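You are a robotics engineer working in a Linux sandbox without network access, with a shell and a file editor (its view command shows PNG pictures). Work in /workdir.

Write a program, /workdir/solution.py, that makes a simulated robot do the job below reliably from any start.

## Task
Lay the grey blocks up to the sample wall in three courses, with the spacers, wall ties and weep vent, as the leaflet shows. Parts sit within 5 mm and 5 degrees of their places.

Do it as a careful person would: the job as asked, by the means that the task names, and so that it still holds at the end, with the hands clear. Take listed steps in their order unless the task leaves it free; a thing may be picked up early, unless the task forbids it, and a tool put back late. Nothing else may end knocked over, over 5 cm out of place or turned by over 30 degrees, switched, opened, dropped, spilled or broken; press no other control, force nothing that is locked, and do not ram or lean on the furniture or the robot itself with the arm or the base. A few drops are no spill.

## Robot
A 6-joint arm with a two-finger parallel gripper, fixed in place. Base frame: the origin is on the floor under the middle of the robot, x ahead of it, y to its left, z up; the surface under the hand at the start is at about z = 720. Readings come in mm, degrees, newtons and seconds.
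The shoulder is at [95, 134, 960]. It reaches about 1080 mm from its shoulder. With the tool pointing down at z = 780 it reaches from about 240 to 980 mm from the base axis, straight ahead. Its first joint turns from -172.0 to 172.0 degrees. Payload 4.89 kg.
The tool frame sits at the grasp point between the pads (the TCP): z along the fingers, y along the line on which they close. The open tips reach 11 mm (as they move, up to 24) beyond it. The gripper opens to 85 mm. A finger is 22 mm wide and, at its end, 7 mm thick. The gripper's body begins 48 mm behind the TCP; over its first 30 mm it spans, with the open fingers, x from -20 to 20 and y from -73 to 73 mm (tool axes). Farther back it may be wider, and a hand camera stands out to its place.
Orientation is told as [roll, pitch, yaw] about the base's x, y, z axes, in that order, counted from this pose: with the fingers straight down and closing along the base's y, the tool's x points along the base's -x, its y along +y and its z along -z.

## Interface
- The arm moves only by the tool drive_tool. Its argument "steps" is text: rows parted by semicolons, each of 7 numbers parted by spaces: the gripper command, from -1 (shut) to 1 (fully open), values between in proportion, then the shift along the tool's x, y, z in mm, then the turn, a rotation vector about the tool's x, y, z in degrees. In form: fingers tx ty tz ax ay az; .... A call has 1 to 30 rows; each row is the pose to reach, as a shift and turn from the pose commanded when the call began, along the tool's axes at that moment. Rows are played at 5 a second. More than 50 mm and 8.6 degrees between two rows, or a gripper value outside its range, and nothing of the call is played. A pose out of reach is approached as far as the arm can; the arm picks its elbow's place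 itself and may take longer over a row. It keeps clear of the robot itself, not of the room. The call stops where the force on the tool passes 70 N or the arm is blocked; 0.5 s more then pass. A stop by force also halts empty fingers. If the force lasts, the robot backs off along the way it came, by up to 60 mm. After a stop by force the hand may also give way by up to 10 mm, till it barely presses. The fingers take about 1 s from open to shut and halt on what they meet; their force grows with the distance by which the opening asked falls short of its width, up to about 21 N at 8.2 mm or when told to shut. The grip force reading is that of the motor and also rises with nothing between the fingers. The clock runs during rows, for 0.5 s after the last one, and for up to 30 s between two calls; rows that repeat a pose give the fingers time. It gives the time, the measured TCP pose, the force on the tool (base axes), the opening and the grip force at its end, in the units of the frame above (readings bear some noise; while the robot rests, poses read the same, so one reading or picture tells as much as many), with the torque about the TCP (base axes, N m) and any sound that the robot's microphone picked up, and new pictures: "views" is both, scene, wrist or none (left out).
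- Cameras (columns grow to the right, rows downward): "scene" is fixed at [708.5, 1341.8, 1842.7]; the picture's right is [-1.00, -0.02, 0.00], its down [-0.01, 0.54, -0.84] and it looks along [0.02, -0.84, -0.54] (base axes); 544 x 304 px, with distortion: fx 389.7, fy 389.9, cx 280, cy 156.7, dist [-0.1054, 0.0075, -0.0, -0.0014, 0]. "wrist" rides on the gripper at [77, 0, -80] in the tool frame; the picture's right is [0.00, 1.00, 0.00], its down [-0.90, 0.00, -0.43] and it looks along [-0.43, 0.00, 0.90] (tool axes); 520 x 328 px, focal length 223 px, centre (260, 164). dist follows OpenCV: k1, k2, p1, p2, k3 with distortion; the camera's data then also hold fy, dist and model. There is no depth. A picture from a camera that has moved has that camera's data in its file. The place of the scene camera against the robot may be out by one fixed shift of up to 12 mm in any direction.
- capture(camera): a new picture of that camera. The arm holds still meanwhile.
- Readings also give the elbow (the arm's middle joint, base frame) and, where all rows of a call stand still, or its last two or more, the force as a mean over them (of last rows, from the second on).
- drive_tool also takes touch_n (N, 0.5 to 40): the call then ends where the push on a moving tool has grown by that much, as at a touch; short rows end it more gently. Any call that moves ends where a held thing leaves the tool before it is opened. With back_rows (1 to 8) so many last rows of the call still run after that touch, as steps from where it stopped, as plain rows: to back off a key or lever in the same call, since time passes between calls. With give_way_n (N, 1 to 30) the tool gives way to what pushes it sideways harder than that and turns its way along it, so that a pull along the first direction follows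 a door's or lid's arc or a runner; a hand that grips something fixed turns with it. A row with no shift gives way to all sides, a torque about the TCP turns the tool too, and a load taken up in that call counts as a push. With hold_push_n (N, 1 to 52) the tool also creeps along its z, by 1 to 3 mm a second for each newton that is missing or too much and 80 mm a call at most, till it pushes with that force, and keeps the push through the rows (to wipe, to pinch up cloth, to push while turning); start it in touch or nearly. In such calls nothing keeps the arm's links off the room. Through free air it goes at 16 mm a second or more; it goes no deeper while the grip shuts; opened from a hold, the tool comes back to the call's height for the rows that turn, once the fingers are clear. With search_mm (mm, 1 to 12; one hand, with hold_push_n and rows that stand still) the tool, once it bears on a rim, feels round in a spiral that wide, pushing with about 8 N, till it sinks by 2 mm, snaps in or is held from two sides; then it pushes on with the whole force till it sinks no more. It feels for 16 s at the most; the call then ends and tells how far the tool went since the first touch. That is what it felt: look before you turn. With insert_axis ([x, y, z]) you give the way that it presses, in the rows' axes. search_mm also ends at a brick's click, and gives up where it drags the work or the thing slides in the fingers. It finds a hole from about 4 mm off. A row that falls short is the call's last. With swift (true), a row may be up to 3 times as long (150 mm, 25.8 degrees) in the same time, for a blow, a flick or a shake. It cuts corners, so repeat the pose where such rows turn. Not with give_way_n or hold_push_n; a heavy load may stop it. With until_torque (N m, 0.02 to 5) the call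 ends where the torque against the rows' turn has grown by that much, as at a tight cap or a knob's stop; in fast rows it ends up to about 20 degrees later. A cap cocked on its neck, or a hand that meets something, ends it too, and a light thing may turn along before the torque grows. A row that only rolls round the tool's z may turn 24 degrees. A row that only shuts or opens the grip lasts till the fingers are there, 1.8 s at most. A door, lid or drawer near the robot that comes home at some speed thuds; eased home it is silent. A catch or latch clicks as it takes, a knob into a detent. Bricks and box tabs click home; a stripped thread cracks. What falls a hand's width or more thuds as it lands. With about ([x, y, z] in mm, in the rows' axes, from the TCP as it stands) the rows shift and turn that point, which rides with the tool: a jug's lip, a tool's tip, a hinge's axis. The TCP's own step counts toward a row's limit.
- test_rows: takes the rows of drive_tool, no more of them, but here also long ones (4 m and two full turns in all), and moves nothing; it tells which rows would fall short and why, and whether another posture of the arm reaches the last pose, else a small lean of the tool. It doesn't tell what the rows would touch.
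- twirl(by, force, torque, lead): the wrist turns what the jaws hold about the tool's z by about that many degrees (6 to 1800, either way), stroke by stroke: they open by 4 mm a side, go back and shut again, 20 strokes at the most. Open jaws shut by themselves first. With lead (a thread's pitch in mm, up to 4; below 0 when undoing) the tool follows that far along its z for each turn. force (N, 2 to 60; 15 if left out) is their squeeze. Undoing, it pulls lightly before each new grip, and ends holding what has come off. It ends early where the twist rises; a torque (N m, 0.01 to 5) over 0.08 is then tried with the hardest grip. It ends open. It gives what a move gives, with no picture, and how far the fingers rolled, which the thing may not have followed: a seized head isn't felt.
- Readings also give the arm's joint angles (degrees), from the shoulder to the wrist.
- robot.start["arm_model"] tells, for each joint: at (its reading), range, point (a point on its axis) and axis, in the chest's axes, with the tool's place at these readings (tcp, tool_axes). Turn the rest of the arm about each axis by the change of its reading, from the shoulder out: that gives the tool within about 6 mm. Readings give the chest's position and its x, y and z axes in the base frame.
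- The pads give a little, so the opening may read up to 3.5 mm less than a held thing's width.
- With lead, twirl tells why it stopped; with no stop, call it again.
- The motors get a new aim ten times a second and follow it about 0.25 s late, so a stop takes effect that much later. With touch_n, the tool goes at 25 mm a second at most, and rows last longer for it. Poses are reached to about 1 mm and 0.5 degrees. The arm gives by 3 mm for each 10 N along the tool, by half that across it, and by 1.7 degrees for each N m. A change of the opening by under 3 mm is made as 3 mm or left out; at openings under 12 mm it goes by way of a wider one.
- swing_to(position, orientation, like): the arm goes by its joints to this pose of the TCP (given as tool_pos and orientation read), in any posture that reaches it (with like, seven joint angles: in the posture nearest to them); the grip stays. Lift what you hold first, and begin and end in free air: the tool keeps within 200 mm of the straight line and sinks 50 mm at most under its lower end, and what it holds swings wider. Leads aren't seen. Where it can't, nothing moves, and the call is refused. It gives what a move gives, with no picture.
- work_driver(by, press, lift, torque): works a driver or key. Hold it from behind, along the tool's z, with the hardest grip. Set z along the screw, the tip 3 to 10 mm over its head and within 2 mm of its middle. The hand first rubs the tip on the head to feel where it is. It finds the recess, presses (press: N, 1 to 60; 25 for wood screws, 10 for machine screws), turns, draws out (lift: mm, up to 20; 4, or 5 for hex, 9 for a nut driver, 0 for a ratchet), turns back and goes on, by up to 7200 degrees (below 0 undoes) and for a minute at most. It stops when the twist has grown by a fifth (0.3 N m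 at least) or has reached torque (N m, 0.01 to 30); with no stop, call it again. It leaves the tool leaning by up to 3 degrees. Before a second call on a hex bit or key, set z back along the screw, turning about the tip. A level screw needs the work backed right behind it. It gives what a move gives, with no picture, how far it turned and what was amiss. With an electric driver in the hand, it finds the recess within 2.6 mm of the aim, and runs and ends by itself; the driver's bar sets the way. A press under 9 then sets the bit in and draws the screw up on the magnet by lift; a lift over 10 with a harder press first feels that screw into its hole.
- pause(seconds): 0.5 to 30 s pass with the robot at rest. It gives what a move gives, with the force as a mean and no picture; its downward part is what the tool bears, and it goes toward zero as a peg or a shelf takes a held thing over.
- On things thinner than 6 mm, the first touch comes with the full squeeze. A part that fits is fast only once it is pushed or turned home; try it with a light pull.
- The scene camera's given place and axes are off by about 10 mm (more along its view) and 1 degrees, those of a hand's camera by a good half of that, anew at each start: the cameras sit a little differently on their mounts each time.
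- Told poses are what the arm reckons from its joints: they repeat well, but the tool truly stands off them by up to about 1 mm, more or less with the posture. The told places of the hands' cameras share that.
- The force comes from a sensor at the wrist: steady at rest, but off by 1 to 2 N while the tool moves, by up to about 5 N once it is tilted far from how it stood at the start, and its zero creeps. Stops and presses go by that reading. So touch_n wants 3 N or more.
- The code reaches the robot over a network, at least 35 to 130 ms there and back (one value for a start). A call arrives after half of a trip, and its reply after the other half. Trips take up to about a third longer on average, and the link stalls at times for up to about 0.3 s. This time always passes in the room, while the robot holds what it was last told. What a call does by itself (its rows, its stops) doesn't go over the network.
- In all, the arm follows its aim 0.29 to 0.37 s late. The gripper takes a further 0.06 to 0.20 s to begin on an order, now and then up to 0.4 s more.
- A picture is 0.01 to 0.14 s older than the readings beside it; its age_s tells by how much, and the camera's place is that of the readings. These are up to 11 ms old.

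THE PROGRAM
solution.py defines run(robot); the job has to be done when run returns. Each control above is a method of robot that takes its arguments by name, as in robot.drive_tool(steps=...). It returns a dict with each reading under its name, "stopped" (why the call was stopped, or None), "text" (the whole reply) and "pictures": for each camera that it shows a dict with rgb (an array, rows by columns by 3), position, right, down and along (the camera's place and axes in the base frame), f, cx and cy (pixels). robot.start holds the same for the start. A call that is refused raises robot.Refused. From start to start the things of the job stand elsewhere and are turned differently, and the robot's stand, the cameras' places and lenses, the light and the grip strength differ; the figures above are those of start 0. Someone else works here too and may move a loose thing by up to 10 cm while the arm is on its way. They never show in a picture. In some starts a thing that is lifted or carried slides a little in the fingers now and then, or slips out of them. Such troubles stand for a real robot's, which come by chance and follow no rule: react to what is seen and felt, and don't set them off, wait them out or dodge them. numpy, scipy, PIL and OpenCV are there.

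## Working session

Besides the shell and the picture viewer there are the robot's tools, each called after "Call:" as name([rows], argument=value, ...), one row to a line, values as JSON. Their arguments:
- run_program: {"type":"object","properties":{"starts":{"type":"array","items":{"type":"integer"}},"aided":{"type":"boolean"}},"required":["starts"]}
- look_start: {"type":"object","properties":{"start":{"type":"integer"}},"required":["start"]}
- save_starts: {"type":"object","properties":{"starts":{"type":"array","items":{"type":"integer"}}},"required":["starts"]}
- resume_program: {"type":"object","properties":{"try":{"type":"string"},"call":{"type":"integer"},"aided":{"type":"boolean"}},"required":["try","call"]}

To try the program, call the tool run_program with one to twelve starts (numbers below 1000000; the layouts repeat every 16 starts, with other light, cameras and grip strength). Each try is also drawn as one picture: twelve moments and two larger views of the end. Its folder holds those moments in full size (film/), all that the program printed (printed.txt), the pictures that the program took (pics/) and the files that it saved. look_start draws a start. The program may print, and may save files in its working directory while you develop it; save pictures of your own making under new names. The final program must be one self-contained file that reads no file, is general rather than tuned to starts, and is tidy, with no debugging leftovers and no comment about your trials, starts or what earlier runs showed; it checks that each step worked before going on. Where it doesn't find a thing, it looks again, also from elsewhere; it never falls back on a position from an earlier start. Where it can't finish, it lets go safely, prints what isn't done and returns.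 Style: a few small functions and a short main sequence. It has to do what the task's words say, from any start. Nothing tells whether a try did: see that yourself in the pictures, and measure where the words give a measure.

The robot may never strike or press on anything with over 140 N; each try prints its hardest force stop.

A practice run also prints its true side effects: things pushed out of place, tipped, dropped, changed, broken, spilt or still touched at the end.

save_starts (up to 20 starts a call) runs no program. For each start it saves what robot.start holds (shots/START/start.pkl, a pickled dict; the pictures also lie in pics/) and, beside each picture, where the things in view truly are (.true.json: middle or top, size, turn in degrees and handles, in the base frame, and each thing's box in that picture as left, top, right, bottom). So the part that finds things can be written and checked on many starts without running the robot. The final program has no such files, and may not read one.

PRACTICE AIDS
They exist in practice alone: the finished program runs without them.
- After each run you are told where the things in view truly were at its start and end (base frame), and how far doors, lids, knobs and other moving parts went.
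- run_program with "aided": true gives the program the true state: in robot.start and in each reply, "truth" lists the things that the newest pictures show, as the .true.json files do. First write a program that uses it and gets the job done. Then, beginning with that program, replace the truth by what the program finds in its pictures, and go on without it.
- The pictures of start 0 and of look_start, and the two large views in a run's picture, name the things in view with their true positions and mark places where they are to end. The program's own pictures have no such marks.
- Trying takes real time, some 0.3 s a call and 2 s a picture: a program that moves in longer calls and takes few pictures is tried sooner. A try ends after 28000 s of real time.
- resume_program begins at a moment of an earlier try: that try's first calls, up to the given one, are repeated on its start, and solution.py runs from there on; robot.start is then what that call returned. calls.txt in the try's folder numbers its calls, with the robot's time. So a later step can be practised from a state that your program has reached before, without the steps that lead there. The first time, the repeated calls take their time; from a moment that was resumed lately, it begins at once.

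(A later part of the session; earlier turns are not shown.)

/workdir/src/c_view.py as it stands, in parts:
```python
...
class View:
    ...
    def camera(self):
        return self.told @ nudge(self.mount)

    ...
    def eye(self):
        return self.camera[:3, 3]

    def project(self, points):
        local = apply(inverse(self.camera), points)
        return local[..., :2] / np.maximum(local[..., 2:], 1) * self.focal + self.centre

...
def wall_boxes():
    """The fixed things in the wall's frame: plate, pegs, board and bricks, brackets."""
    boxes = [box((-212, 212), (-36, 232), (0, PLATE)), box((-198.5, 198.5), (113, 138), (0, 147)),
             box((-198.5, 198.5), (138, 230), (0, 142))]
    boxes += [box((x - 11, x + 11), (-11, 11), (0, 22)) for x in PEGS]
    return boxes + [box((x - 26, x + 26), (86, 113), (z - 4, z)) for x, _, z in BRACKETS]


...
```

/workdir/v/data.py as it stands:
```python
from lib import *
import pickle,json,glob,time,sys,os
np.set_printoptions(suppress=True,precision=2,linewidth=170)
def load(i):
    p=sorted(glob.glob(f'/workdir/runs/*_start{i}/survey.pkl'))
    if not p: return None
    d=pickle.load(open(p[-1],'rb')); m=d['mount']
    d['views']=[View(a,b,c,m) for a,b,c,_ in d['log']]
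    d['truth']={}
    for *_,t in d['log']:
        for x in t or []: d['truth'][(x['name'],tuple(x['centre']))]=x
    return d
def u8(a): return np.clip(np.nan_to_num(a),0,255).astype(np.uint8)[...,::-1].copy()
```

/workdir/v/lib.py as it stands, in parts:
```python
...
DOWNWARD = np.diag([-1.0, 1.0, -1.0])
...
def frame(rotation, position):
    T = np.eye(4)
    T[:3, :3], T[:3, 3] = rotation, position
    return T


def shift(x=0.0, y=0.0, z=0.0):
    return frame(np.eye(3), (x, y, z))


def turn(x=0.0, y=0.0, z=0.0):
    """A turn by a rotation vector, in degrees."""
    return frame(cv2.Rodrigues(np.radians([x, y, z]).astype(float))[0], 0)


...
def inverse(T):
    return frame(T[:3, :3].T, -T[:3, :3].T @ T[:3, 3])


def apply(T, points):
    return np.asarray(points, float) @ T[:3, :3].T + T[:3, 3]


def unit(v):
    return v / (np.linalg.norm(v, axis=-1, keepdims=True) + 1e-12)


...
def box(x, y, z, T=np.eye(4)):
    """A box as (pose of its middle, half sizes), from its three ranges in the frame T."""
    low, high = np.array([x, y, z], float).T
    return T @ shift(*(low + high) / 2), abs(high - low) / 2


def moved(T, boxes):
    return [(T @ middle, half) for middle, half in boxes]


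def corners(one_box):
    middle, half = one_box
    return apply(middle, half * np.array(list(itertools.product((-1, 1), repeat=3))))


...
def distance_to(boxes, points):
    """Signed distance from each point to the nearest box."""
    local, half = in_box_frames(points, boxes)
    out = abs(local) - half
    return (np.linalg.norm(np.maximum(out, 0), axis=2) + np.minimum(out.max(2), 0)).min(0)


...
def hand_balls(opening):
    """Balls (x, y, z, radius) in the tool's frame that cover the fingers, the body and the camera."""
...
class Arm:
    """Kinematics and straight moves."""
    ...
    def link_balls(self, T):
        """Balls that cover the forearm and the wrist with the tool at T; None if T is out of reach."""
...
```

View /workdir/v/a.png

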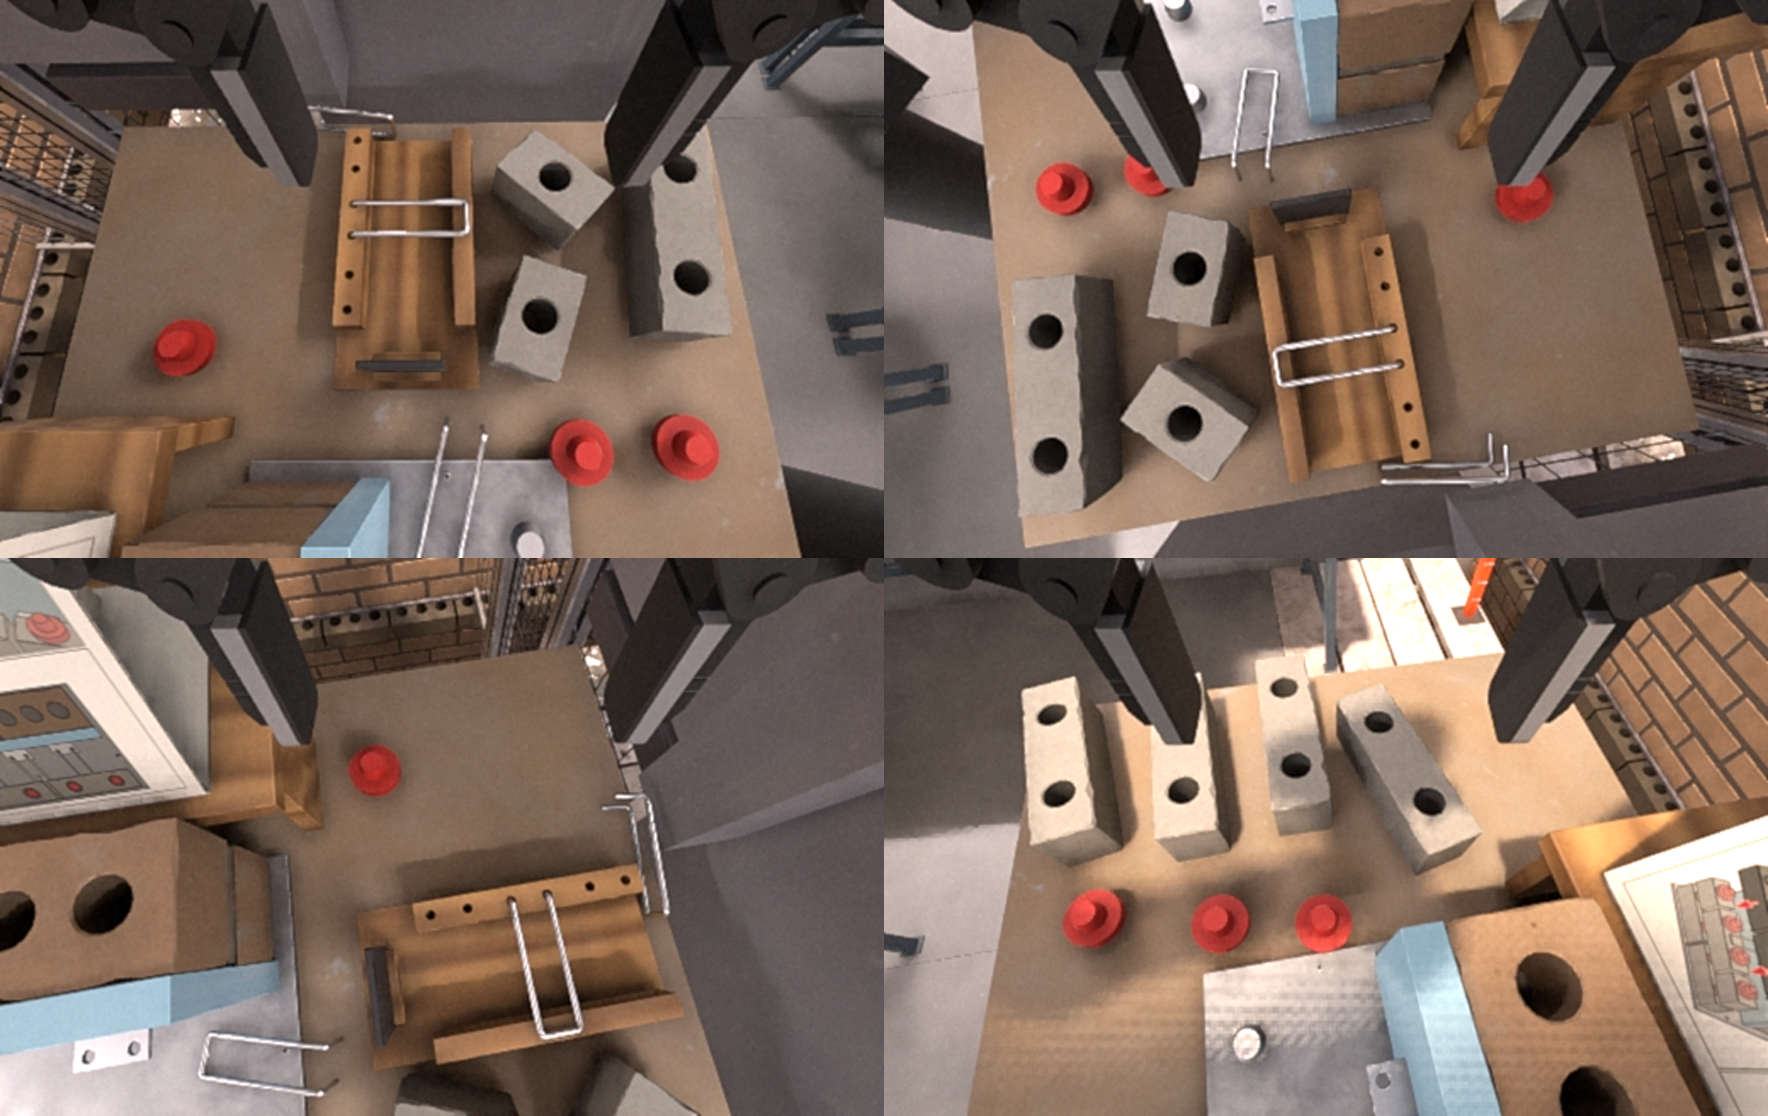

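```bash
cd /workdir/v; python3 - <<'EOF' 2>&1
from data import *
d=load(10); vs=[d['views'][k] for k in (-4,-3,-2,-7)]; W=inverse(d['wall'])
def ray(x,y):
    v=vs[int(x>=884)+2*int(y>=558)]; uv=np.array([519.5-(x%884+.5)/1.7,327.5-(y%558+.5)/1.7])
    return v,uv,unit(v.camera[:3,:3]@np.r_[(uv-v.centre)/v.focal,1])
def T(n,*a):
    A=np.zeros((3,3));b=np.zeros(3); R=[ray(*p) for p in a]
    for v,uv,r in R: M=np.eye(3)-np.outer(r,r); A+=M; b+=M@v.eye
    P=np.linalg.solve(A,b); print(n,apply(W,P).round(),[round(float(np.linalg.norm(v.project(P)-uv)),1) for v,uv,r in R])
def Z(n,p,z):
    v,uv,r=ray(*p); print(n,apply(W,v.eye+r*(720+z-v.eye[2])/r[2]).round())
T('cab corner',(348,107),(1447,495),(665,848))
T('cab corner2',(1524,481),(640,775))
Z('table BR',(124,127),0);Z('table BR',(581,645),0);Z('table FR',(708,121),0);Z('table FR',(1025,547),0);Z('table BL',(1537,649),0);Z('left edge',(1230,688),0)
T('stand foot',(234,435),(1463,150),(320,826))
T('stand top corner',(166,421),(1486,93),(275,807))
T('leaflet BR',(114,514),(207,796))
T('tie knee up',(1506,482),(648,795));T('tie knee low',(1492,466),(633,808));T('tie tip up',(1506,446),(615,797));T('tie tip low',(1490,435),(602,808));T('tie corner up',(392,119),(1383,483),(667,914));T('tie corner low',(392,133),(1383,467),(646,912))
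for v in vs: print(apply(W,v.eye).round())
# cabinet and leaflet in the scene pictures
def scene(i):
    s=pickle.load(open(f'../shots/{i}/start.pkl','rb'))['pictures']['scene']; return s,load(i)['wall']
def sproj(s,w,P):
    R=np.array([s['right'],s['down'],s['along']]); K=np.array([[s['f'],0,s['cx']],[0,s.get('fy',s['f']),s['cy']],[0,0,1]])
    return cv2.projectPoints(apply(w,P),cv2.Rodrigues(R)[0],-R@s['position'],K,np.array(s.get('dist',np.zeros(5)),float))[0][:,0]
B=[box((-235,235),(236,420),(0,135)),box((-215,215),(0,10),(0,330),shift(0,258,130)@turn(x=-22)),box((575,900),(-700,200),(-100,1200)),box((545,900),(200,420),(0,1200)),box((-560,540),(-200,430),(-30,0))]
ims=[]
for i in (0,9,14,13):
    s,w=scene(i); im=cv2.resize(s['rgb'][...,::-1],None,fx=1.7,fy=1.7,interpolation=cv2.INTER_CUBIC)
    for b in B:
        c=corners(b)
        for a in range(8):
            for k in (1,2,4):
                if a&k: continue
                P=np.linspace(c[a],c[a|k],30); P=P[(apply(w,P)-s['position'])@s['along']>.7*np.linalg.norm(apply(w,P)-s['position'],axis=1)]
                if len(P)>1: cv2.polylines(im,[(sproj(s,w,P)*1.7).astype(np.int32)],False,(0,255,0),1)
    ims.append(im)
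cv2.imwrite('a.png',np.vstack([np.hstack(ims[:2]),np.hstack(ims[2:])]))
EOF
```

```text
cab corner [574. 176.   0.] [1.8, 1.4, 0.8]
cab corner2 [581. 259. -13.] [1.1, 0.9]
table BR [554. 424.  -1.]
table BR [557. 422.  -1.]
table FR [ 553. -227.   -1.]
table FR [ 554. -223.   -1.]
table BL [-552.  420.   -1.]
left edge [-553.    9.   -1.]
stand foot [226. 283. -57.] [1.8, 1.3, 2.0]
stand top corner [254. 232. 125.] [1.4, 1.8, 2.9]
leaflet BR [208. 248. 128.] [1.2, 0.8]
tie knee up [558. 225.  27.] [0.0, 0.0]
tie knee low [546. 219.  18.] [0.6, 0.5]
tie tip up [524. 228.  34.] [1.1, 0.9]
tie tip low [527. 229.  -2.] [0.7, 0.6]
tie corner up [541. 119.  25.] [0.4, 0.8, 0.9]
tie corner low [534. 122.   9.] [0.8, 1.0, 1.2]
[279.  65. 362.]
[384. 100. 374.]
[347. 131. 361.]
[-164.   66.  357.]
```

View /workdir/v/a.png

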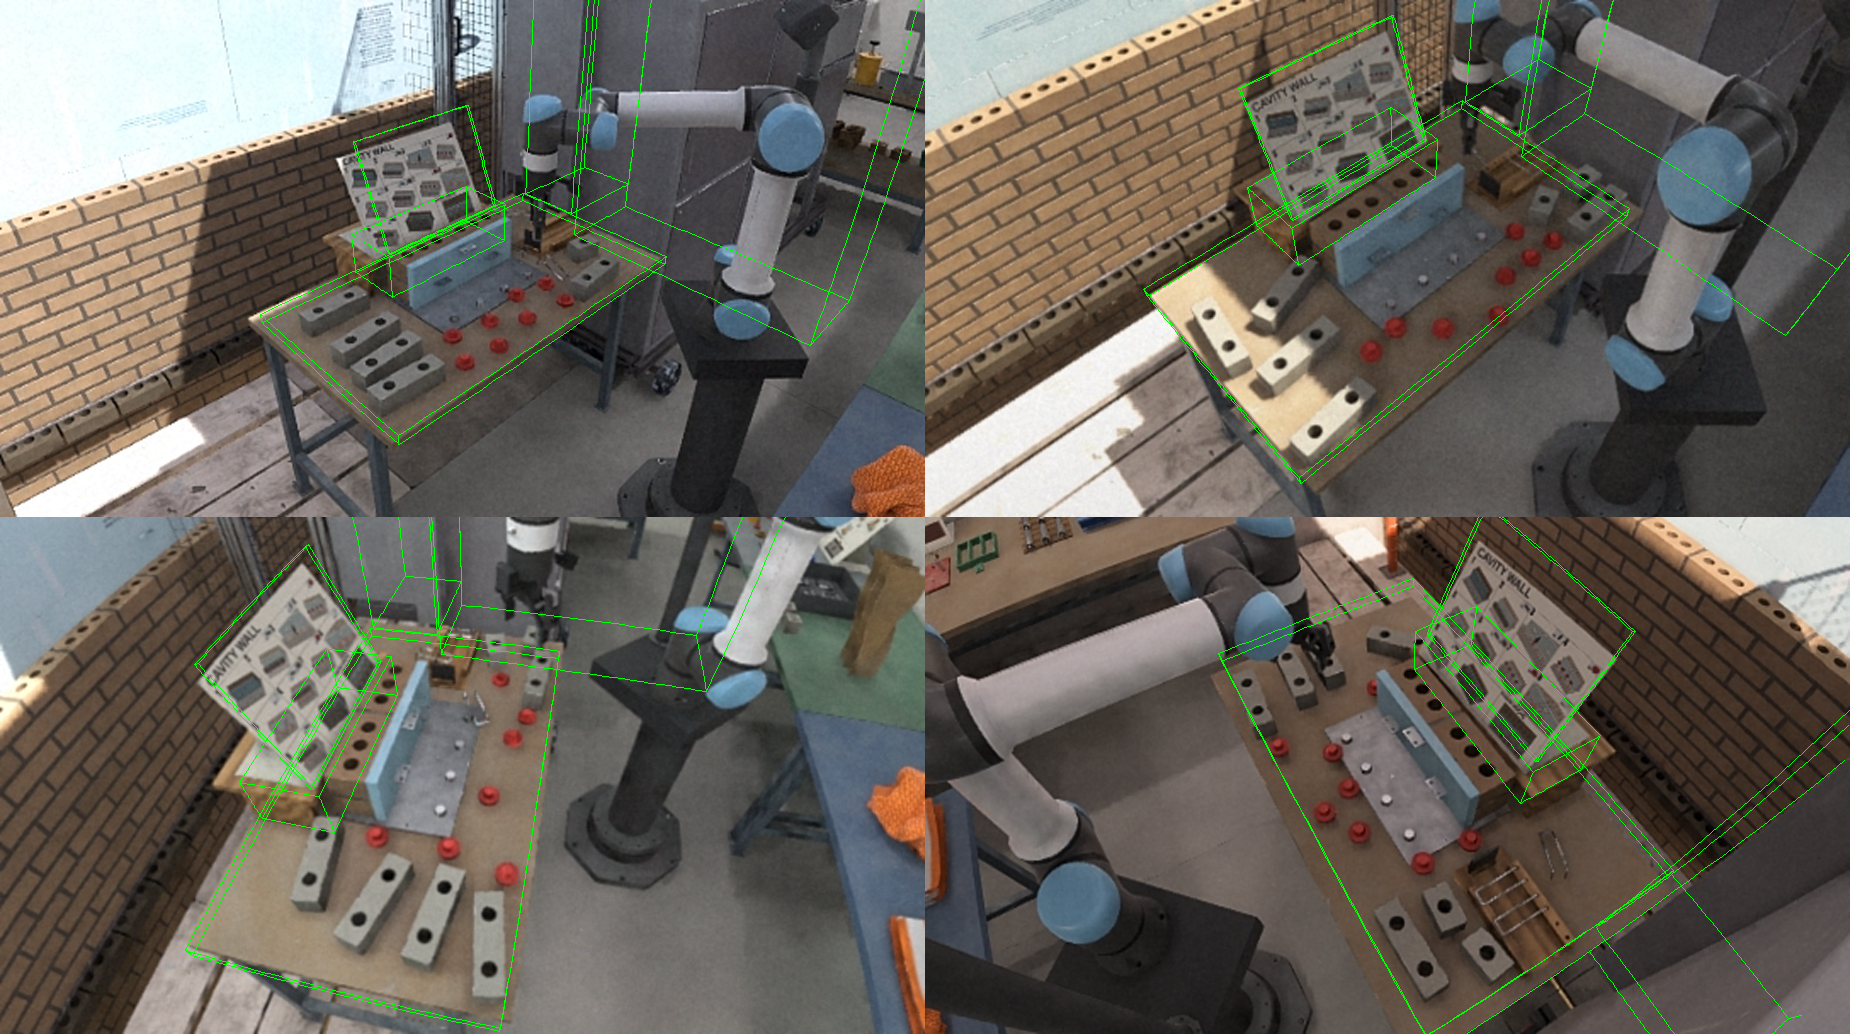

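```bash
cd /workdir/v; cat > reach.py <<'EOF'
from data import *
class R: pass
R.start=pickle.load(open('../shots/0/start.pkl','rb')); arm=Arm(R)
def things(i):
    T={}
    for c in ['scene','wrist']:
        for t in json.load(open(f'../shots/{i}/pics/000_{c}.true.json'))['things']: T[(t['name'],tuple(t['centre']))]=t
    return list(T.values())
def wallof(i): return load(i)['wall'] if i!=12 else shift(544.5,-410.3,720)@turn(z=-135)
FIX=wall_boxes()+[box((-253,253),(232,480),(0,135)),box((-215,215),(0,10),(0,330),shift(0,250,128)@turn(x=-24)),box((-553,553),(-225,422),(-30,0))]
if __name__=='__main__':
  for i in range(16):
    w=wallof(i); fix=moved(w,FIX)
    for t in things(i):
        if t['name']!='slim block': continue
        B=shift(*t['centre'][:2],720)@turn(z=t['yaw']); r=np.hypot(t['centre'][0]-60,t['centre'][1])
        if r<900: continue
        if (B[:3,0]@(B[:3,3]-arm.shoulder))<0: B=B@turn(z=180)
        res={}
        for roll in (0,10,20,30,45):
          ok=[]
          for x,p,sg in itertools.product((0,-20,-40,-60,-80),range(0,81,10),(1,-1)):
            for flip in (0,180):
                T=B@shift(x,0,42)@turn(x=sg*roll)@turn(y=-p)@turn(z=flip)@frame(DOWNWARD,0)
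                L=arm.link_balls(T)
                if L is None: continue
                H=hand_balls(75); P=np.vstack([np.c_[apply(T,H[:,:3]),H[:,3]],L])
                ok.append((x,p,flip,round((distance_to(fix,P[:,:3])-P[:,3]).min())))
          good=[o for o in ok if o[3]>3]
          if good: res[roll]=(min(good,key=lambda o:(abs(o[0]),o[1])),min(good,key=lambda o:(o[1],abs(o[0])))); break
        ang=np.degrees(np.arccos(B[:2,0]@unit((B[:3,3]-arm.shoulder)[:2])))*np.sign(np.cross(B[:3,3]-arm.shoulder,B[:3,0])[2])
        print(i,apply(inverse(w),B[:3,3])[:2].round(),round(r),round(ang),res)
EOF
python3 reach.py
```

```text
0 [-390.   83.] 924 50 {0: ((0, 10, 0, 26), (-20, 0, 0, 27))}
0 [-376.  245.] 1038 53 {20: ((-40, 20, 180, 10), (-60, 10, 180, 8))}
1 [-440.   54.] 940 43 {0: ((0, 10, 0, 26), (-40, 0, 0, 27))}
1 [-345.  162.] 955 65 {0: ((0, 30, 0, 4), (-60, 10, 180, 12))}
2 [-387.  218.] 965 57 {0: ((0, 30, 180, 24), (-60, 10, 180, 16))}
3 [-361.   57.] 921 37 {0: ((0, 0, 0, 27), (0, 0, 0, 27))}
3 [-337.  272.] 1067 -10 {10: ((-80, 30, 0, 6), (-80, 30, 0, 6))}
4 [-363.  232.] 1061 52 {}
5 [-307.  234.] 981 24 {30: ((0, 10, 0, 5), (-80, 0, 180, 4))}
6 [-345.  306.] 983 -36 {0: ((0, 20, 0, 24), (-80, 0, 0, 27))}
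7 [-298.  275.] 993 -42 {0: ((-40, 30, 0, 5), (-60, 10, 0, 16))}
7 [-438.  262.] 1061 -28 {0: ((-40, 50, 0, 11), (-60, 30, 0, 24))}
8 [-395.   54.] 945 15 {0: ((0, 10, 0, 25), (-40, 0, 0, 27))}
8 [-317.  220.] 1015 47 {20: ((0, 20, 180, 10), (-20, 10, 180, 10))}
9 [-498.  181.] 966 -50 {0: ((0, 20, 0, 24), (-80, 0, 0, 27))}
11 [-398.   49.] 909 50 {0: ((0, 0, 0, 26), (0, 0, 0, 26))}
11 [-368.  226.] 1031 -65 {20: ((-40, 30, 0, 9), (-80, 10, 0, 10))}
12 [-394.  283.] 1019 66 {20: ((-20, 20, 180, 10), (-80, 0, 180, 13))}
13 [-352.  275.] 970 -77 {10: ((0, 20, 0, 17), (-40, 0, 0, 20))}
14 [-398.   66.] 922 25 {0: ((0, 10, 0, 25), (-20, 0, 0, 26))}
14 [-339.  211.] 983 57 {10: ((0, 20, 180, 16), (-20, 10, 180, 15))}
15 [-487.  135.] 1034 -52 {0: ((-80, 40, 0, 24), (-80, 40, 0, 24))}
15 [-320.  226.] 981 33 {10: ((0, 20, 180, 8), (0, 20, 180, 8))}
```

```bash
cd /workdir; ls; cat src/a_geom.py src/b_arm.py
```

```text
pics
runs
shots
solution.py
src
start0
v
"""Builds the block leaf of a cavity wall, step by step as the leaflet shows.

Poses are 4 x 4 matrices in the base frame, in mm. The wall's frame lies on the bench top under the
middle of the row of pegs: x runs along the wall, y towards the sample wall, z up.
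"""
import itertools

import cv2
import numpy as np
from scipy.ndimage import maximum_filter
from scipy.optimize import least_squares
from scipy.spatial.transform import Rotation

BENCH_Z = 720.0
PLATE = 8.0
BLOCK_WIDTH, BLOCK_HEIGHT, JOINT = 56.0, 57.15, 9.5
COURSE = BLOCK_HEIGHT + JOINT
PITCH = 101.6
HOLE_RADIUS = 14.0
PEGS = PITCH * np.array([-1.5, -0.5, 0.5, 1.5])
BRICK_HOLES = np.array([[x, 183.8, 142.0] for x in (-156.6, -101.6, -46.6, 46.6, 101.6, 156.6)])
BRICK_HOLE_RADIUS = 17.0
BRACKETS = np.array([[-PITCH, 94.7, PLATE + BLOCK_HEIGHT], [PITCH, 94.7, PLATE + BLOCK_HEIGHT],
                     [0.0, 94.7, PLATE + BLOCK_HEIGHT + COURSE]])
TIE_LENGTH, TIE_HALF_WIDTH, TIE_HOOK, WIRE = 107.0, 16.0, 30.5, 2.4
VENT_SIZE = np.array([68.0, 7.0, 62.5])
FULL_OPEN = 85.0
UP = np.array([0.0, 0.0, 1.0])
DOWNWARD = np.diag([-1.0, 1.0, -1.0])


class Trouble(Exception):
    """A step that did not work."""


# ---------------------------------------------------------------- geometry

def frame(rotation, position):
    T = np.eye(4)
    T[:3, :3], T[:3, 3] = rotation, position
    return T


def shift(x=0.0, y=0.0, z=0.0):
    return frame(np.eye(3), (x, y, z))


def turn(x=0.0, y=0.0, z=0.0):
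    """A turn by a rotation vector, in degrees."""
    return frame(cv2.Rodrigues(np.radians([x, y, z]).astype(float))[0], 0)


def nudge(six):
    return shift(*six[:3]) @ turn(*six[3:6])


def inverse(T):
    return frame(T[:3, :3].T, -T[:3, :3].T @ T[:3, 3])


def apply(T, points):
    return np.asarray(points, float) @ T[:3, :3].T + T[:3, 3]


def unit(v):
    return v / (np.linalg.norm(v, axis=-1, keepdims=True) + 1e-12)


def rotation_vector(T):
    return Rotation.from_matrix(T[:3, :3]).as_rotvec(degrees=True)


def gap(A, B):
    """Distance and angle between two poses."""
    return np.linalg.norm(A[:3, 3] - B[:3, 3]), np.linalg.norm(rotation_vector(inverse(A) @ B))


def heading(T):
    return np.degrees(np.arctan2(T[1, 0], T[0, 0]))


def tilt(T):
    return np.degrees(np.arccos(np.clip(abs(T[2, 2]), 0, 1)))


def circle(count):
    angle = np.linspace(0, 2 * np.pi, count, endpoint=False)
    return np.c_[np.cos(angle), np.sin(angle), 0 * angle]


def box(x, y, z, T=np.eye(4)):
    """A box as (pose of its middle, half sizes), from its three ranges in the frame T."""
    low, high = np.array([x, y, z], float).T
    return T @ shift(*(low + high) / 2), abs(high - low) / 2


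def moved(T, boxes):
    return [(T @ middle, half) for middle, half in boxes]


def corners(one_box):
    middle, half = one_box
    return apply(middle, half * np.array(list(itertools.product((-1, 1), repeat=3))))


def in_box_frames(points, boxes):
    middles = np.array([middle for middle, _ in boxes])
    local = (points[None] - middles[:, None, :3, 3]) @ middles[:, :3, :3]
    return local, np.array([half for _, half in boxes])[:, None]


def distance_to(boxes, points):
    """Signed distance from each point to the nearest box."""
    local, half = in_box_frames(points, boxes)
    out = abs(local) - half
    return (np.linalg.norm(np.maximum(out, 0), axis=2) + np.minimum(out.max(2), 0)).min(0)


def hidden_by(boxes, points, eye):
    """Which points have a box between them and the eye."""
    if not boxes or not len(points):
        return np.zeros(len(points), bool)
    start, half = in_box_frames(points + 3 * unit(eye - points), boxes)
    ray = in_box_frames(eye[None], boxes)[0] - start + 1e-9
    a, b = (-half - start) / ray, (half - start) / ray
    enter, leave = np.minimum(a, b).max(2), np.maximum(a, b).min(2)
    return (np.maximum(enter, 0) < np.minimum(leave, 1)).any(0)


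# ---------------------------------------------------------------- the arm

def tip_reach(opening):
    """How far the fingertips stand beyond the TCP; the linkage pushes them out as they shut."""
    return np.sqrt(57.5 ** 2 - (opening / 2 - 5.7) ** 2) - 33.0


def finger_boxes(opening, margin=0.0):
    tip, inner, m = tip_reach(opening), opening / 2, margin
    return [box((-w - m, w + m), (side * (inner - m), side * (inner + thick + m)), (tip - back, tip - front + m))
            for side in (-1, 1) for w, thick, front, back in ((11, 7, 1, 40), (7, 13, 4, 45), (13, 27, 44, 90))]


def hand_balls(opening):
    """Balls (x, y, z, radius) in the tool's frame that cover the fingers, the body and the camera."""
    tip, inner = tip_reach(opening), opening / 2
    layers = [(0, 7, 11), (6, 7.5, 11), (12, 9, 11), (20, 11, 11), (30, 13, 11), (38, 15, 13), (47, 30, 16),
              (60, 31, 20), (75, 31, 20)]
    fingers = [(x * wide, side * (inner + y * thick), tip - back, 0) for back, thick, wide in layers
               for side in (-1, 1) for x in (-1, 0, 1) for y in (0, 1)]
    body = [(0, y, -68, 21) for y in (-20, 0, 20)] + [(0, y, -90, 18) for y in (-45, 45)]
    body += [(0, 0, z, 42) for z in range(-105, -280, -25)]
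    camera = [(85, y, -96, 22) for y in (-10, 10)] + [(55, 0, -125, 20)]
    return np.array(fingers + body + camera, float)


class Arm:
    """Kinematics and straight moves."""

    def __init__(self, robot):
        self.robot, self.reply, self.asked = robot, robot.start, FULL_OPEN
        model = robot.start["arm_model"]
        point, side = np.array(model["point"]), np.array(model["axis"][1])
        self.shoulder = point[0] + robot.start["chest position"]
        flat = point - np.outer((point - point[0]) @ side, side)
        self.upper, self.fore = np.linalg.norm(flat[3] - flat[1]), np.linalg.norm(flat[4] - flat[3])
        self.offset = (point[5] - point[0]) @ side
        self.wrist = abs((point[6] - point[5]) @ model["axis"][5])
        self.hand = abs((model["tcp"] - point[5]) @ model["axis"][6])

    @property
    def tool(self):
        rotation = Rotation.from_euler("xyz", self.reply["orientation"], degrees=True).as_matrix()
        return frame(rotation @ DOWNWARD, self.reply["tool_pos"])

    @property
    def opening(self):
        return self.reply["opening"]

    def wrist_axes(self, position, along):
        """The wrist's centre, the axis of the elbow and the axis of the fifth joint."""
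        centre = position - self.hand * along
        x, y, _ = centre - self.shoulder
        swing = np.arctan2(y, x) - np.arcsin(min(1, self.offset / np.hypot(x, y)))
        side = np.array([-np.sin(swing), np.cos(swing), 0])
        return centre, side, unit(np.cross(along, side))

    def roll(self, T):
        """The angle of the last joint."""
        fifth = self.wrist_axes(T[:3, 3], T[:3, 2])[2]
        return np.degrees(np.arctan2(fifth @ T[:3, 1], -fifth @ T[:3, 0]))

    def rolled(self, position, along, roll):
        fifth = self.wrist_axes(position, along)[2]
        return frame(np.c_[-fifth, np.cross(fifth, along), along], position) @ turn(z=roll)

    def link_balls(self, T):
        """Balls that cover the forearm and the wrist with the tool at T; None if T is out of reach."""
        centre, side, fifth = self.wrist_axes(T[:3, 3], T[:3, 2])
        fourth = centre - self.wrist * fifth
        span = fourth - self.offset * side - self.shoulder
        length, ahead = np.linalg.norm(span), np.cross(side, UP)
        if not 230 < length < self.upper + self.fore - 4 or span @ ahead < 60 \
                or abs(self.roll(T)) > 170 or abs(side @ T[:3, 2]) > 0.94:
            return None
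        along = (self.upper ** 2 - self.fore ** 2 + length ** 2) / (2 * length)
        elbow = self.shoulder + unit(span) * along + unit(np.cross(span, side)) * np.sqrt(self.upper ** 2 - along ** 2)
        end = self.shoulder + span
        links = [(elbow, end, 52, 10), (end - 20 * side, fourth, 45, 5), (fourth - 20 * fifth, centre, 45, 4)]
        return np.vstack([np.c_[np.linspace(a, b, n), np.full(n, radius)] for a, b, radius, n in links])

    def path(self, start, goal, step=45.0, angle=8.0):
        """Poses on a straight way that starts and ends gently and keeps the last joint in its range."""
        rolls = self.roll(start), self.roll(goal)

        def at(s):
            position, along = (1 - s) * start[:3, [3, 2]].T + s * goal[:3, [3, 2]].T
            return self.rolled(position, unit(along), (1 - s) * rolls[0] + s * rolls[1])
        marks = np.linspace(0, 1, 13)
        probe = [at(s) for s in marks]
        cost = np.cumsum([0] + [max(np.divide(gap(a, b), (step, angle))) + 1e-6 for a, b in zip(probe, probe[1:])])
        rows = int(np.ceil(cost[-1]))
        speeds = [0.5] + [1] * (rows - 1) + [0.5] if rows > 1 else [1]
        return [at(s) for s in np.interp(np.cumsum(speeds) / sum(speeds) * cost[-1], cost, marks)]

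    def play(self, poses, **options):
        """Drives through the poses; gives the reason if the robot stopped short."""
        for first in range(0, len(poses), 30):
            here, fingers = inverse(self.tool), 2 * self.asked / FULL_OPEN - 1
            steps = [here @ T for T in poses[first:first + 30]]
            rows = [" ".join(f"{v:.3f}" for v in (fingers, *T[:3, 3], *rotation_vector(T))) for T in steps]
            self.reply = self.robot.drive_tool(steps="; ".join(rows), **options)
            if self.reply["stopped"]:
                return self.reply["stopped"]
        return None

    def set_fingers(self, opening):
        self.asked = float(np.clip(opening, 0, FULL_OPEN))
        self.play([self.tool] * 2)
```

```bash
cd /workdir; cat src/c_view.py src/dev_survey.py; cat v/data.py v/show.py
```

```text
# ---------------------------------------------------------------- pictures

class View:
    """A picture of the hand's camera. `mount` is the correction of the camera's told pose, shared by all views."""

    def __init__(self, picture, tool, opening, mount):
        self.rgb = cv2.GaussianBlur(picture["rgb"].astype(np.float32), (0, 0), 0.6)
        self.told = frame(np.c_[picture["right"], picture["down"], picture["along"]], picture["position"])
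        self.focal, self.centre = picture["f"], np.array([picture["cx"], picture["cy"]]) - 0.5
        self.tool, self.opening, self.mount = tool, opening, mount

    @property
    def camera(self):
        return self.told @ nudge(self.mount)

    @property
    def eye(self):
        return self.camera[:3, 3]

    def project(self, points):
        local = apply(inverse(self.camera), points)
        return local[..., :2] / np.maximum(local[..., 2:], 1) * self.focal + self.centre

    def without_fingers(self, image, margin=1.5):
        """A copy of a picture-sized array with NaN where the fingers are."""
        mask = np.zeros(image.shape[:2], np.uint8)
        for finger in moved(self.tool, finger_boxes(self.opening, margin)):
            cv2.fillConvexPoly(mask, cv2.convexHull(self.project(corners(finger)).astype(np.int32)), 1)
        image = image.astype(np.float32)
        image[mask > 0] = np.nan
        return image

    def look_up(self, image, points):
        return sample(image, self.project(points))

    @property
    def brightness(self):
        return np.log(self.rgb.mean(2) + 10)

    @property
    def blueness(self):
        return np.log((self.rgb[..., 2] + 10) / (self.rgb[..., 0] + 10))

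    @property
    def redness(self):
        return np.log((self.rgb[..., 0] + 10) / (self.rgb[..., 1] + 10))


def sample(image, pixels):
    """The image's values at an array of (column, row) places; NaN outside."""
    flat = pixels.reshape(-1, 2).astype(np.float32)
    rows = np.resize(flat, (len(flat) // 1024 + 1, 1024, 2))
    values = cv2.remap(image, rows, None, cv2.INTER_LINEAR, borderValue=(np.nan,) * 4)
    return values.reshape(-1, *image.shape[2:])[:len(flat)].reshape(*pixels.shape[:-1], *image.shape[2:])


def level_grid(T, x, y, z, step):
    """A grid of points on a level plane of the frame T."""
    xs, ys = np.meshgrid(np.arange(x[0], x[1], step), np.arange(y[0], y[1], step))
    return apply(T, np.stack([xs, ys, np.full(xs.shape, z)], -1))


def mean_of(maps, axis=0, prior=1e-6):
    """The mean of what is not NaN; `prior` counts as that many more zeros."""
    return np.nansum(maps, axis) / (np.isfinite(maps).sum(axis) + prior)


def peaks(score, size, least):
    """Indices of the local maxima, best first."""
    found = np.argwhere((score == maximum_filter(score, size)) & (score > least))
    return [tuple(index) for index in sorted(found, key=lambda index: -score[tuple(index)])]


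def hole_score(view, grid, radius, step):
    """How much darker than its rim, all round, a disc at each grid point is."""
    flat = view.look_up(view.without_fingers(view.brightness), grid)

    def offset(by):
        move = np.float32([[1, 0, by[0] / step], [0, 1, by[1] / step]])
        return cv2.warpAffine(flat, move, flat.shape[::-1], borderValue=np.nan)
    rims = np.array([offset(d * (radius + 5)) - offset(d * (radius - 5)) for d in circle(12)])
    score = np.minimum(np.sort(rims, 0)[:3].mean(0), rims.min(0) + 0.15) + 0 * rims.sum(0)
    return np.where(unit(view.eye - grid)[..., 2] > 0.45, np.clip(score, 0, 1), np.nan)


def segment(a, b, face_a, face_b, spacing=6.0):
    """Edge samples as rows of (point, tangent, the normals of the two faces that meet there)."""
    a, b = np.array(a, float), np.array(b, float)
    count = max(2, int(np.linalg.norm(b - a) / spacing))
    points = a + np.outer((np.arange(count) + 0.5) / count, b - a)
    return np.hstack([points, np.tile(np.r_[unit(b - a), face_a, face_b], (count, 1))])


def ring(middle, radius, face=UP, outer=False, count=24):
    out = circle(count)
    return np.hstack([middle + radius * out, np.cross(UP, out), np.tile(face, (count, 1)),
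                      out if outer else np.tile(face, (count, 1))])


def rectangle(x, y, z, spacing=6.0):
    points = [(x[0], y[0], z), (x[1], y[0], z), (x[1], y[1], z), (x[0], y[1], z)]
    return np.vstack([segment(a, b, UP, UP, spacing) for a, b in zip(points, points[1:] + points[:1])])


def find_edges(view, edges, T, blockers, reach):
    """Looks across each visible edge sample for the clearest step; gives (points, pixels, normals)."""
    points = apply(T, edges[:, :3])
    to_eye = unit(view.eye - points) @ T[:3, :3]
    seen = np.maximum((to_eye * edges[:, 6:9]).sum(1), (to_eye * edges[:, 9:12]).sum(1)) > 0.25
    seen &= ~hidden_by(blockers, points, view.eye)
    edges, points = edges[seen], points[seen]
    pixels = view.project(points)
    along = unit(view.project(points + edges[:, 3:6] @ T[:3, :3].T) - pixels)
    normals = np.c_[along[:, 1], -along[:, 0]]
    offsets = np.arange(-reach - 0.5, reach + 0.51, 0.25)
    profile = sample(view.without_fingers(view.rgb), pixels[:, None] + normals[:, None] * offsets[:, None])
    strength = np.linalg.norm(profile[:, 4:] - profile[:, :-4], axis=2)
    whole = np.isfinite(strength).all(1)
    strength = np.nan_to_num(strength)
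    best = (strength * (1 - 0.4 * (offsets[2:-2] / reach) ** 2)).argmax(1)
    around = np.take_along_axis(strength, np.clip(best[:, None] + np.arange(-3, 4), 0, strength.shape[1] - 1), 1)
    weight = np.maximum(around - 0.7 * around.max(1, keepdims=True), 0) + 1e-9
    found = offsets[2:-2][best] + 0.25 * (weight @ np.arange(-3, 4)) / weight.sum(1)
    good = whole & (around[:, 3] > 6) & (abs(found) < reach - 0.2)
    return edges[good, :3], (pixels + normals * found[:, None])[good], normals[good]


def misfit(views, matches, T):
    return np.concatenate([((view.project(apply(T, points)) - pixels) * normals).sum(1)
                           for view, (points, pixels, normals) in zip(views, matches)])


# ---------------------------------------------------------------- the sample wall

def wall_boxes():
    """The fixed things in the wall's frame: plate, pegs, board and bricks, brackets."""
    boxes = [box((-212, 212), (-36, 232), (0, PLATE)), box((-198.5, 198.5), (113, 138), (0, 147)),
             box((-198.5, 198.5), (138, 230), (0, 142))]
    boxes += [box((x - 11, x + 11), (-11, 11), (0, 22)) for x in PEGS]
    return boxes + [box((x - 26, x + 26), (86, 113), (z - 4, z)) for x, _, z in BRACKETS]


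def wall_edges():
    edges = [ring(hole, BRICK_HOLE_RADIUS) for hole in BRICK_HOLES]
    edges += [ring((x, 0, 22), 10.4, count=16) for x in PEGS]
    edges += [rectangle((-198.5, 198.5), (113, 138), 147, 12)]
    edges += [ring(hole + (side * TIE_HALF_WIDTH, 0, 0), 4.5, count=8) for hole in BRACKETS for side in (-1, 1)]
    return np.vstack(edges)


def spot_wall(views):
    """The wall's rough pose, from its row of brick holes beside the blue board; None if it isn't seen."""
    step, (x, y, _) = 3.0, views[0].eye
    grid = level_grid(shift(x, y, BENCH_Z), (-800, 800), (-800, 800), BRICK_HOLES[0, 2], step)
    scores = [hole_score(view, grid, BRICK_HOLE_RADIUS, step) for view in views]
    near = [np.minimum(maximum_filter(np.nan_to_num(score), 7), 0.4) for score in scores]
    holes = mean_of([np.where(found > 0.25, found, found + 0 * score) for found, score in zip(near, scores)])
    holes = cv2.blur(holes.astype(np.float32), (3, 3))
    blue = mean_of([view.look_up(view.without_fingers(view.blueness), grid) for view in views]).astype(np.float32)
    strips = np.array([[[u, v, 0] for u in range(-180, 181, 30)] for v in (125, 153)])
    best, best_score = None, 2.2
    for index, yaw in itertools.product(peaks(mean_of(scores), 9, 0.15)[:30], range(0, 360, 2)):
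        for hole in BRICK_HOLES:
            T = shift(*grid[index]) @ turn(z=yaw) @ shift(*-hole)
            score = np.nansum(sample(holes, (apply(T, BRICK_HOLES) - grid[0, 0])[:, :2] / step))
            if score + 0.6 > best_score:
                board, brick = sample(blue, (apply(T, strips) - grid[0, 0])[..., :2] / step)
                score += 2 * np.clip(np.nan_to_num(board - brick), -0.3, 0.3).mean()
                if score > best_score:
                    best, best_score = T, score
    return best


def calibrate(views, wall, mount):
    """Fits the wall's pose and the camera's mount (changed in place) to views from several sides."""
    def placed(x):
        mount[:] = x[:6]
        return wall @ shift(*x[6:9]) @ turn(z=x[9])

    def priors(x):
        return np.r_[x[:3] / 30, x[3:6] / 3, (placed(x)[2, 3] - BENCH_Z) / 3]
    holes = []
    for view, hole in itertools.product(views, BRICK_HOLES):
        grid = level_grid(wall @ shift(*hole), (-48, 48), (-48, 48), 0, 1.0)
        score = np.nan_to_num(hole_score(view, grid, BRICK_HOLE_RADIUS, 1.0))
        if score.max() > 0.15:
            weight = np.maximum(score - 0.7 * score.max(), 0)[..., None]
            holes.append((view, hole, view.project((grid * weight).sum((0, 1)) / weight.sum())))
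    if len(holes) < 12:
        raise Trouble("the sample wall is not seen well enough")

    def hole_misfit(x):
        T = placed(x)
        return np.concatenate([view.project(apply(T, hole)) - pixel for view, hole, pixel in holes] + [3 * priors(x)])
    x = least_squares(hole_misfit, np.r_[mount, np.zeros(4)], loss="soft_l1").x
    for reach in (4, 2.5, 1.5, 1.5):
        T = placed(x)
        matches = [find_edges(view, wall_edges(), T, moved(T, wall_boxes()), reach) for view in views]
        x = least_squares(lambda x: np.r_[misfit(views, matches, placed(x)), priors(x)], x,
                          loss="cauchy", f_scale=0.4).x
    return placed(x), np.median(abs(misfit(views, matches, placed(x))))


import pickle
def run(robot):
    arm=Arm(robot); mount=np.zeros(6); log=[]
    def snap():
        r=robot.capture(camera='wrist'); p=r['pictures']['wrist']
        log.append((p,arm.tool,arm.opening,r.get('truth')))
        return View(p,arm.tool,arm.opening,mount)
    v0=View(robot.start['pictures']['wrist'],arm.tool,arm.opening,mount)
    log.append((robot.start['pictures']['wrist'],arm.tool,arm.opening,robot.start.get('truth')))
    cam=inverse(arm.tool)@v0.told
    def go(T):
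        p=arm.path(arm.tool,T); s=arm.play(p+p[-1:])
        if s: print('stopped',s)
    home=arm.tool
    views=[]
    for yaw in (0,-45,45):
        T=shift(*home[:2,3],1230)@turn(z=np.degrees(np.arctan2(home[1,3],home[0,3]))+yaw)@turn(y=-12)@frame(DOWNWARD,0)
        go(T); views.append(snap())
        wall=spot_wall(views)
        print(yaw, None if wall is None else (wall[:3,3].round(),heading(wall)))
        if wall is not None: break
    if wall is None: return
    def look(target,hd,lean,dist):
        for dh,dl in sorted(itertools.product(range(-60,61,15),range(-20,31,10)),key=lambda a:abs(a[0])/15+abs(a[1])/10):
            C=wall@shift(*target)@turn(z=hd+dh)@turn(y=-(lean+dl))@frame([[0,1,0],[1,0,0],[0,0,-1]],0)@shift(z=-dist)
            T=C@inverse(cam)
            if arm.link_balls(T) is not None and apply(inverse(wall),T[:3,3])[2]>190: break
        else: print('no view',target); return
        go(T)
        return snap()
    for a in [((0,110,100),90,10,330),((-40,100,100),20,25,260),((40,100,100),160,25,260),((0,90,100),90,40,300),((0,40,100),230,0,240),((0,60,100),-40,0,240),((0,100,100),90,5,220)]:
        views.append(look(*a))
    views=[v for v in views if v]
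    try:
        wall,err=calibrate(views,wall,mount); print('cal',mount.round(2),wall[:3,3].round(1),heading(wall),err)
    except Trouble as e: print(e)
    for a in [((-250,-60,0),90,10,400),((-380,20,0),130,25,420),((-330,200,0),110,30,430),((-330,100,0),170,25,400),((60,-90,0),90,0,380),
              ((320,-50,0),90,5,380),((380,60,0),0,15,380),((350,110,0),170,5,380),((370,230,0),80,15,380),((340,260,0),150,10,400)]:
        look(*a)
    pickle.dump(dict(log=log,wall=wall,mount=mount,start={k:v for k,v in robot.start.items() if k!='pictures'}),open('survey.pkl','wb'))
from lib import *
import pickle,json,glob,time,sys,os
np.set_printoptions(suppress=True,precision=2,linewidth=170)
def load(i):
    p=sorted(glob.glob(f'/workdir/runs/*_start{i}/survey.pkl'))
    if not p: return None
    d=pickle.load(open(p[-1],'rb')); m=d['mount']
    d['views']=[View(a,b,c,m) for a,b,c,_ in d['log']]
    d['truth']={}
    for *_,t in d['log']:
        for x in t or []: d['truth'][(x['name'],tuple(x['centre']))]=x
    return d
def u8(a): return np.clip(np.nan_to_num(a),0,255).astype(np.uint8)[...,::-1].copy()
import sys,cv2,numpy as np
def tile(paths,out,cols=2,scale=1.5,rot=False):
    ims=[cv2.imread(p) for p in paths]
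    if rot: ims=[i[::-1,::-1].copy() for i in ims]
    ims=[cv2.resize(i,None,fx=scale,fy=scale,interpolation=cv2.INTER_CUBIC) for i in ims]
    for i,p in zip(ims,paths): cv2.putText(i,p.split('/')[-1][:12],(5,15),0,0.5,(0,255,255),1)
    H=max(i.shape[0] for i in ims); W=max(i.shape[1] for i in ims)
    ims=[cv2.copyMakeBorder(i,0,H-i.shape[0],0,W-i.shape[1],0) for i in ims]
    while len(ims)%cols: ims.append(np.zeros_like(ims[0]))
    cv2.imwrite(out,np.vstack([np.hstack(ims[r:r+cols]) for r in range(0,len(ims),cols)]))
if __name__=='__main__':
    tile(sys.argv[4:],'/workdir/v/a.png',int(sys.argv[1]),float(sys.argv[2]),sys.argv[3]=='r')
```

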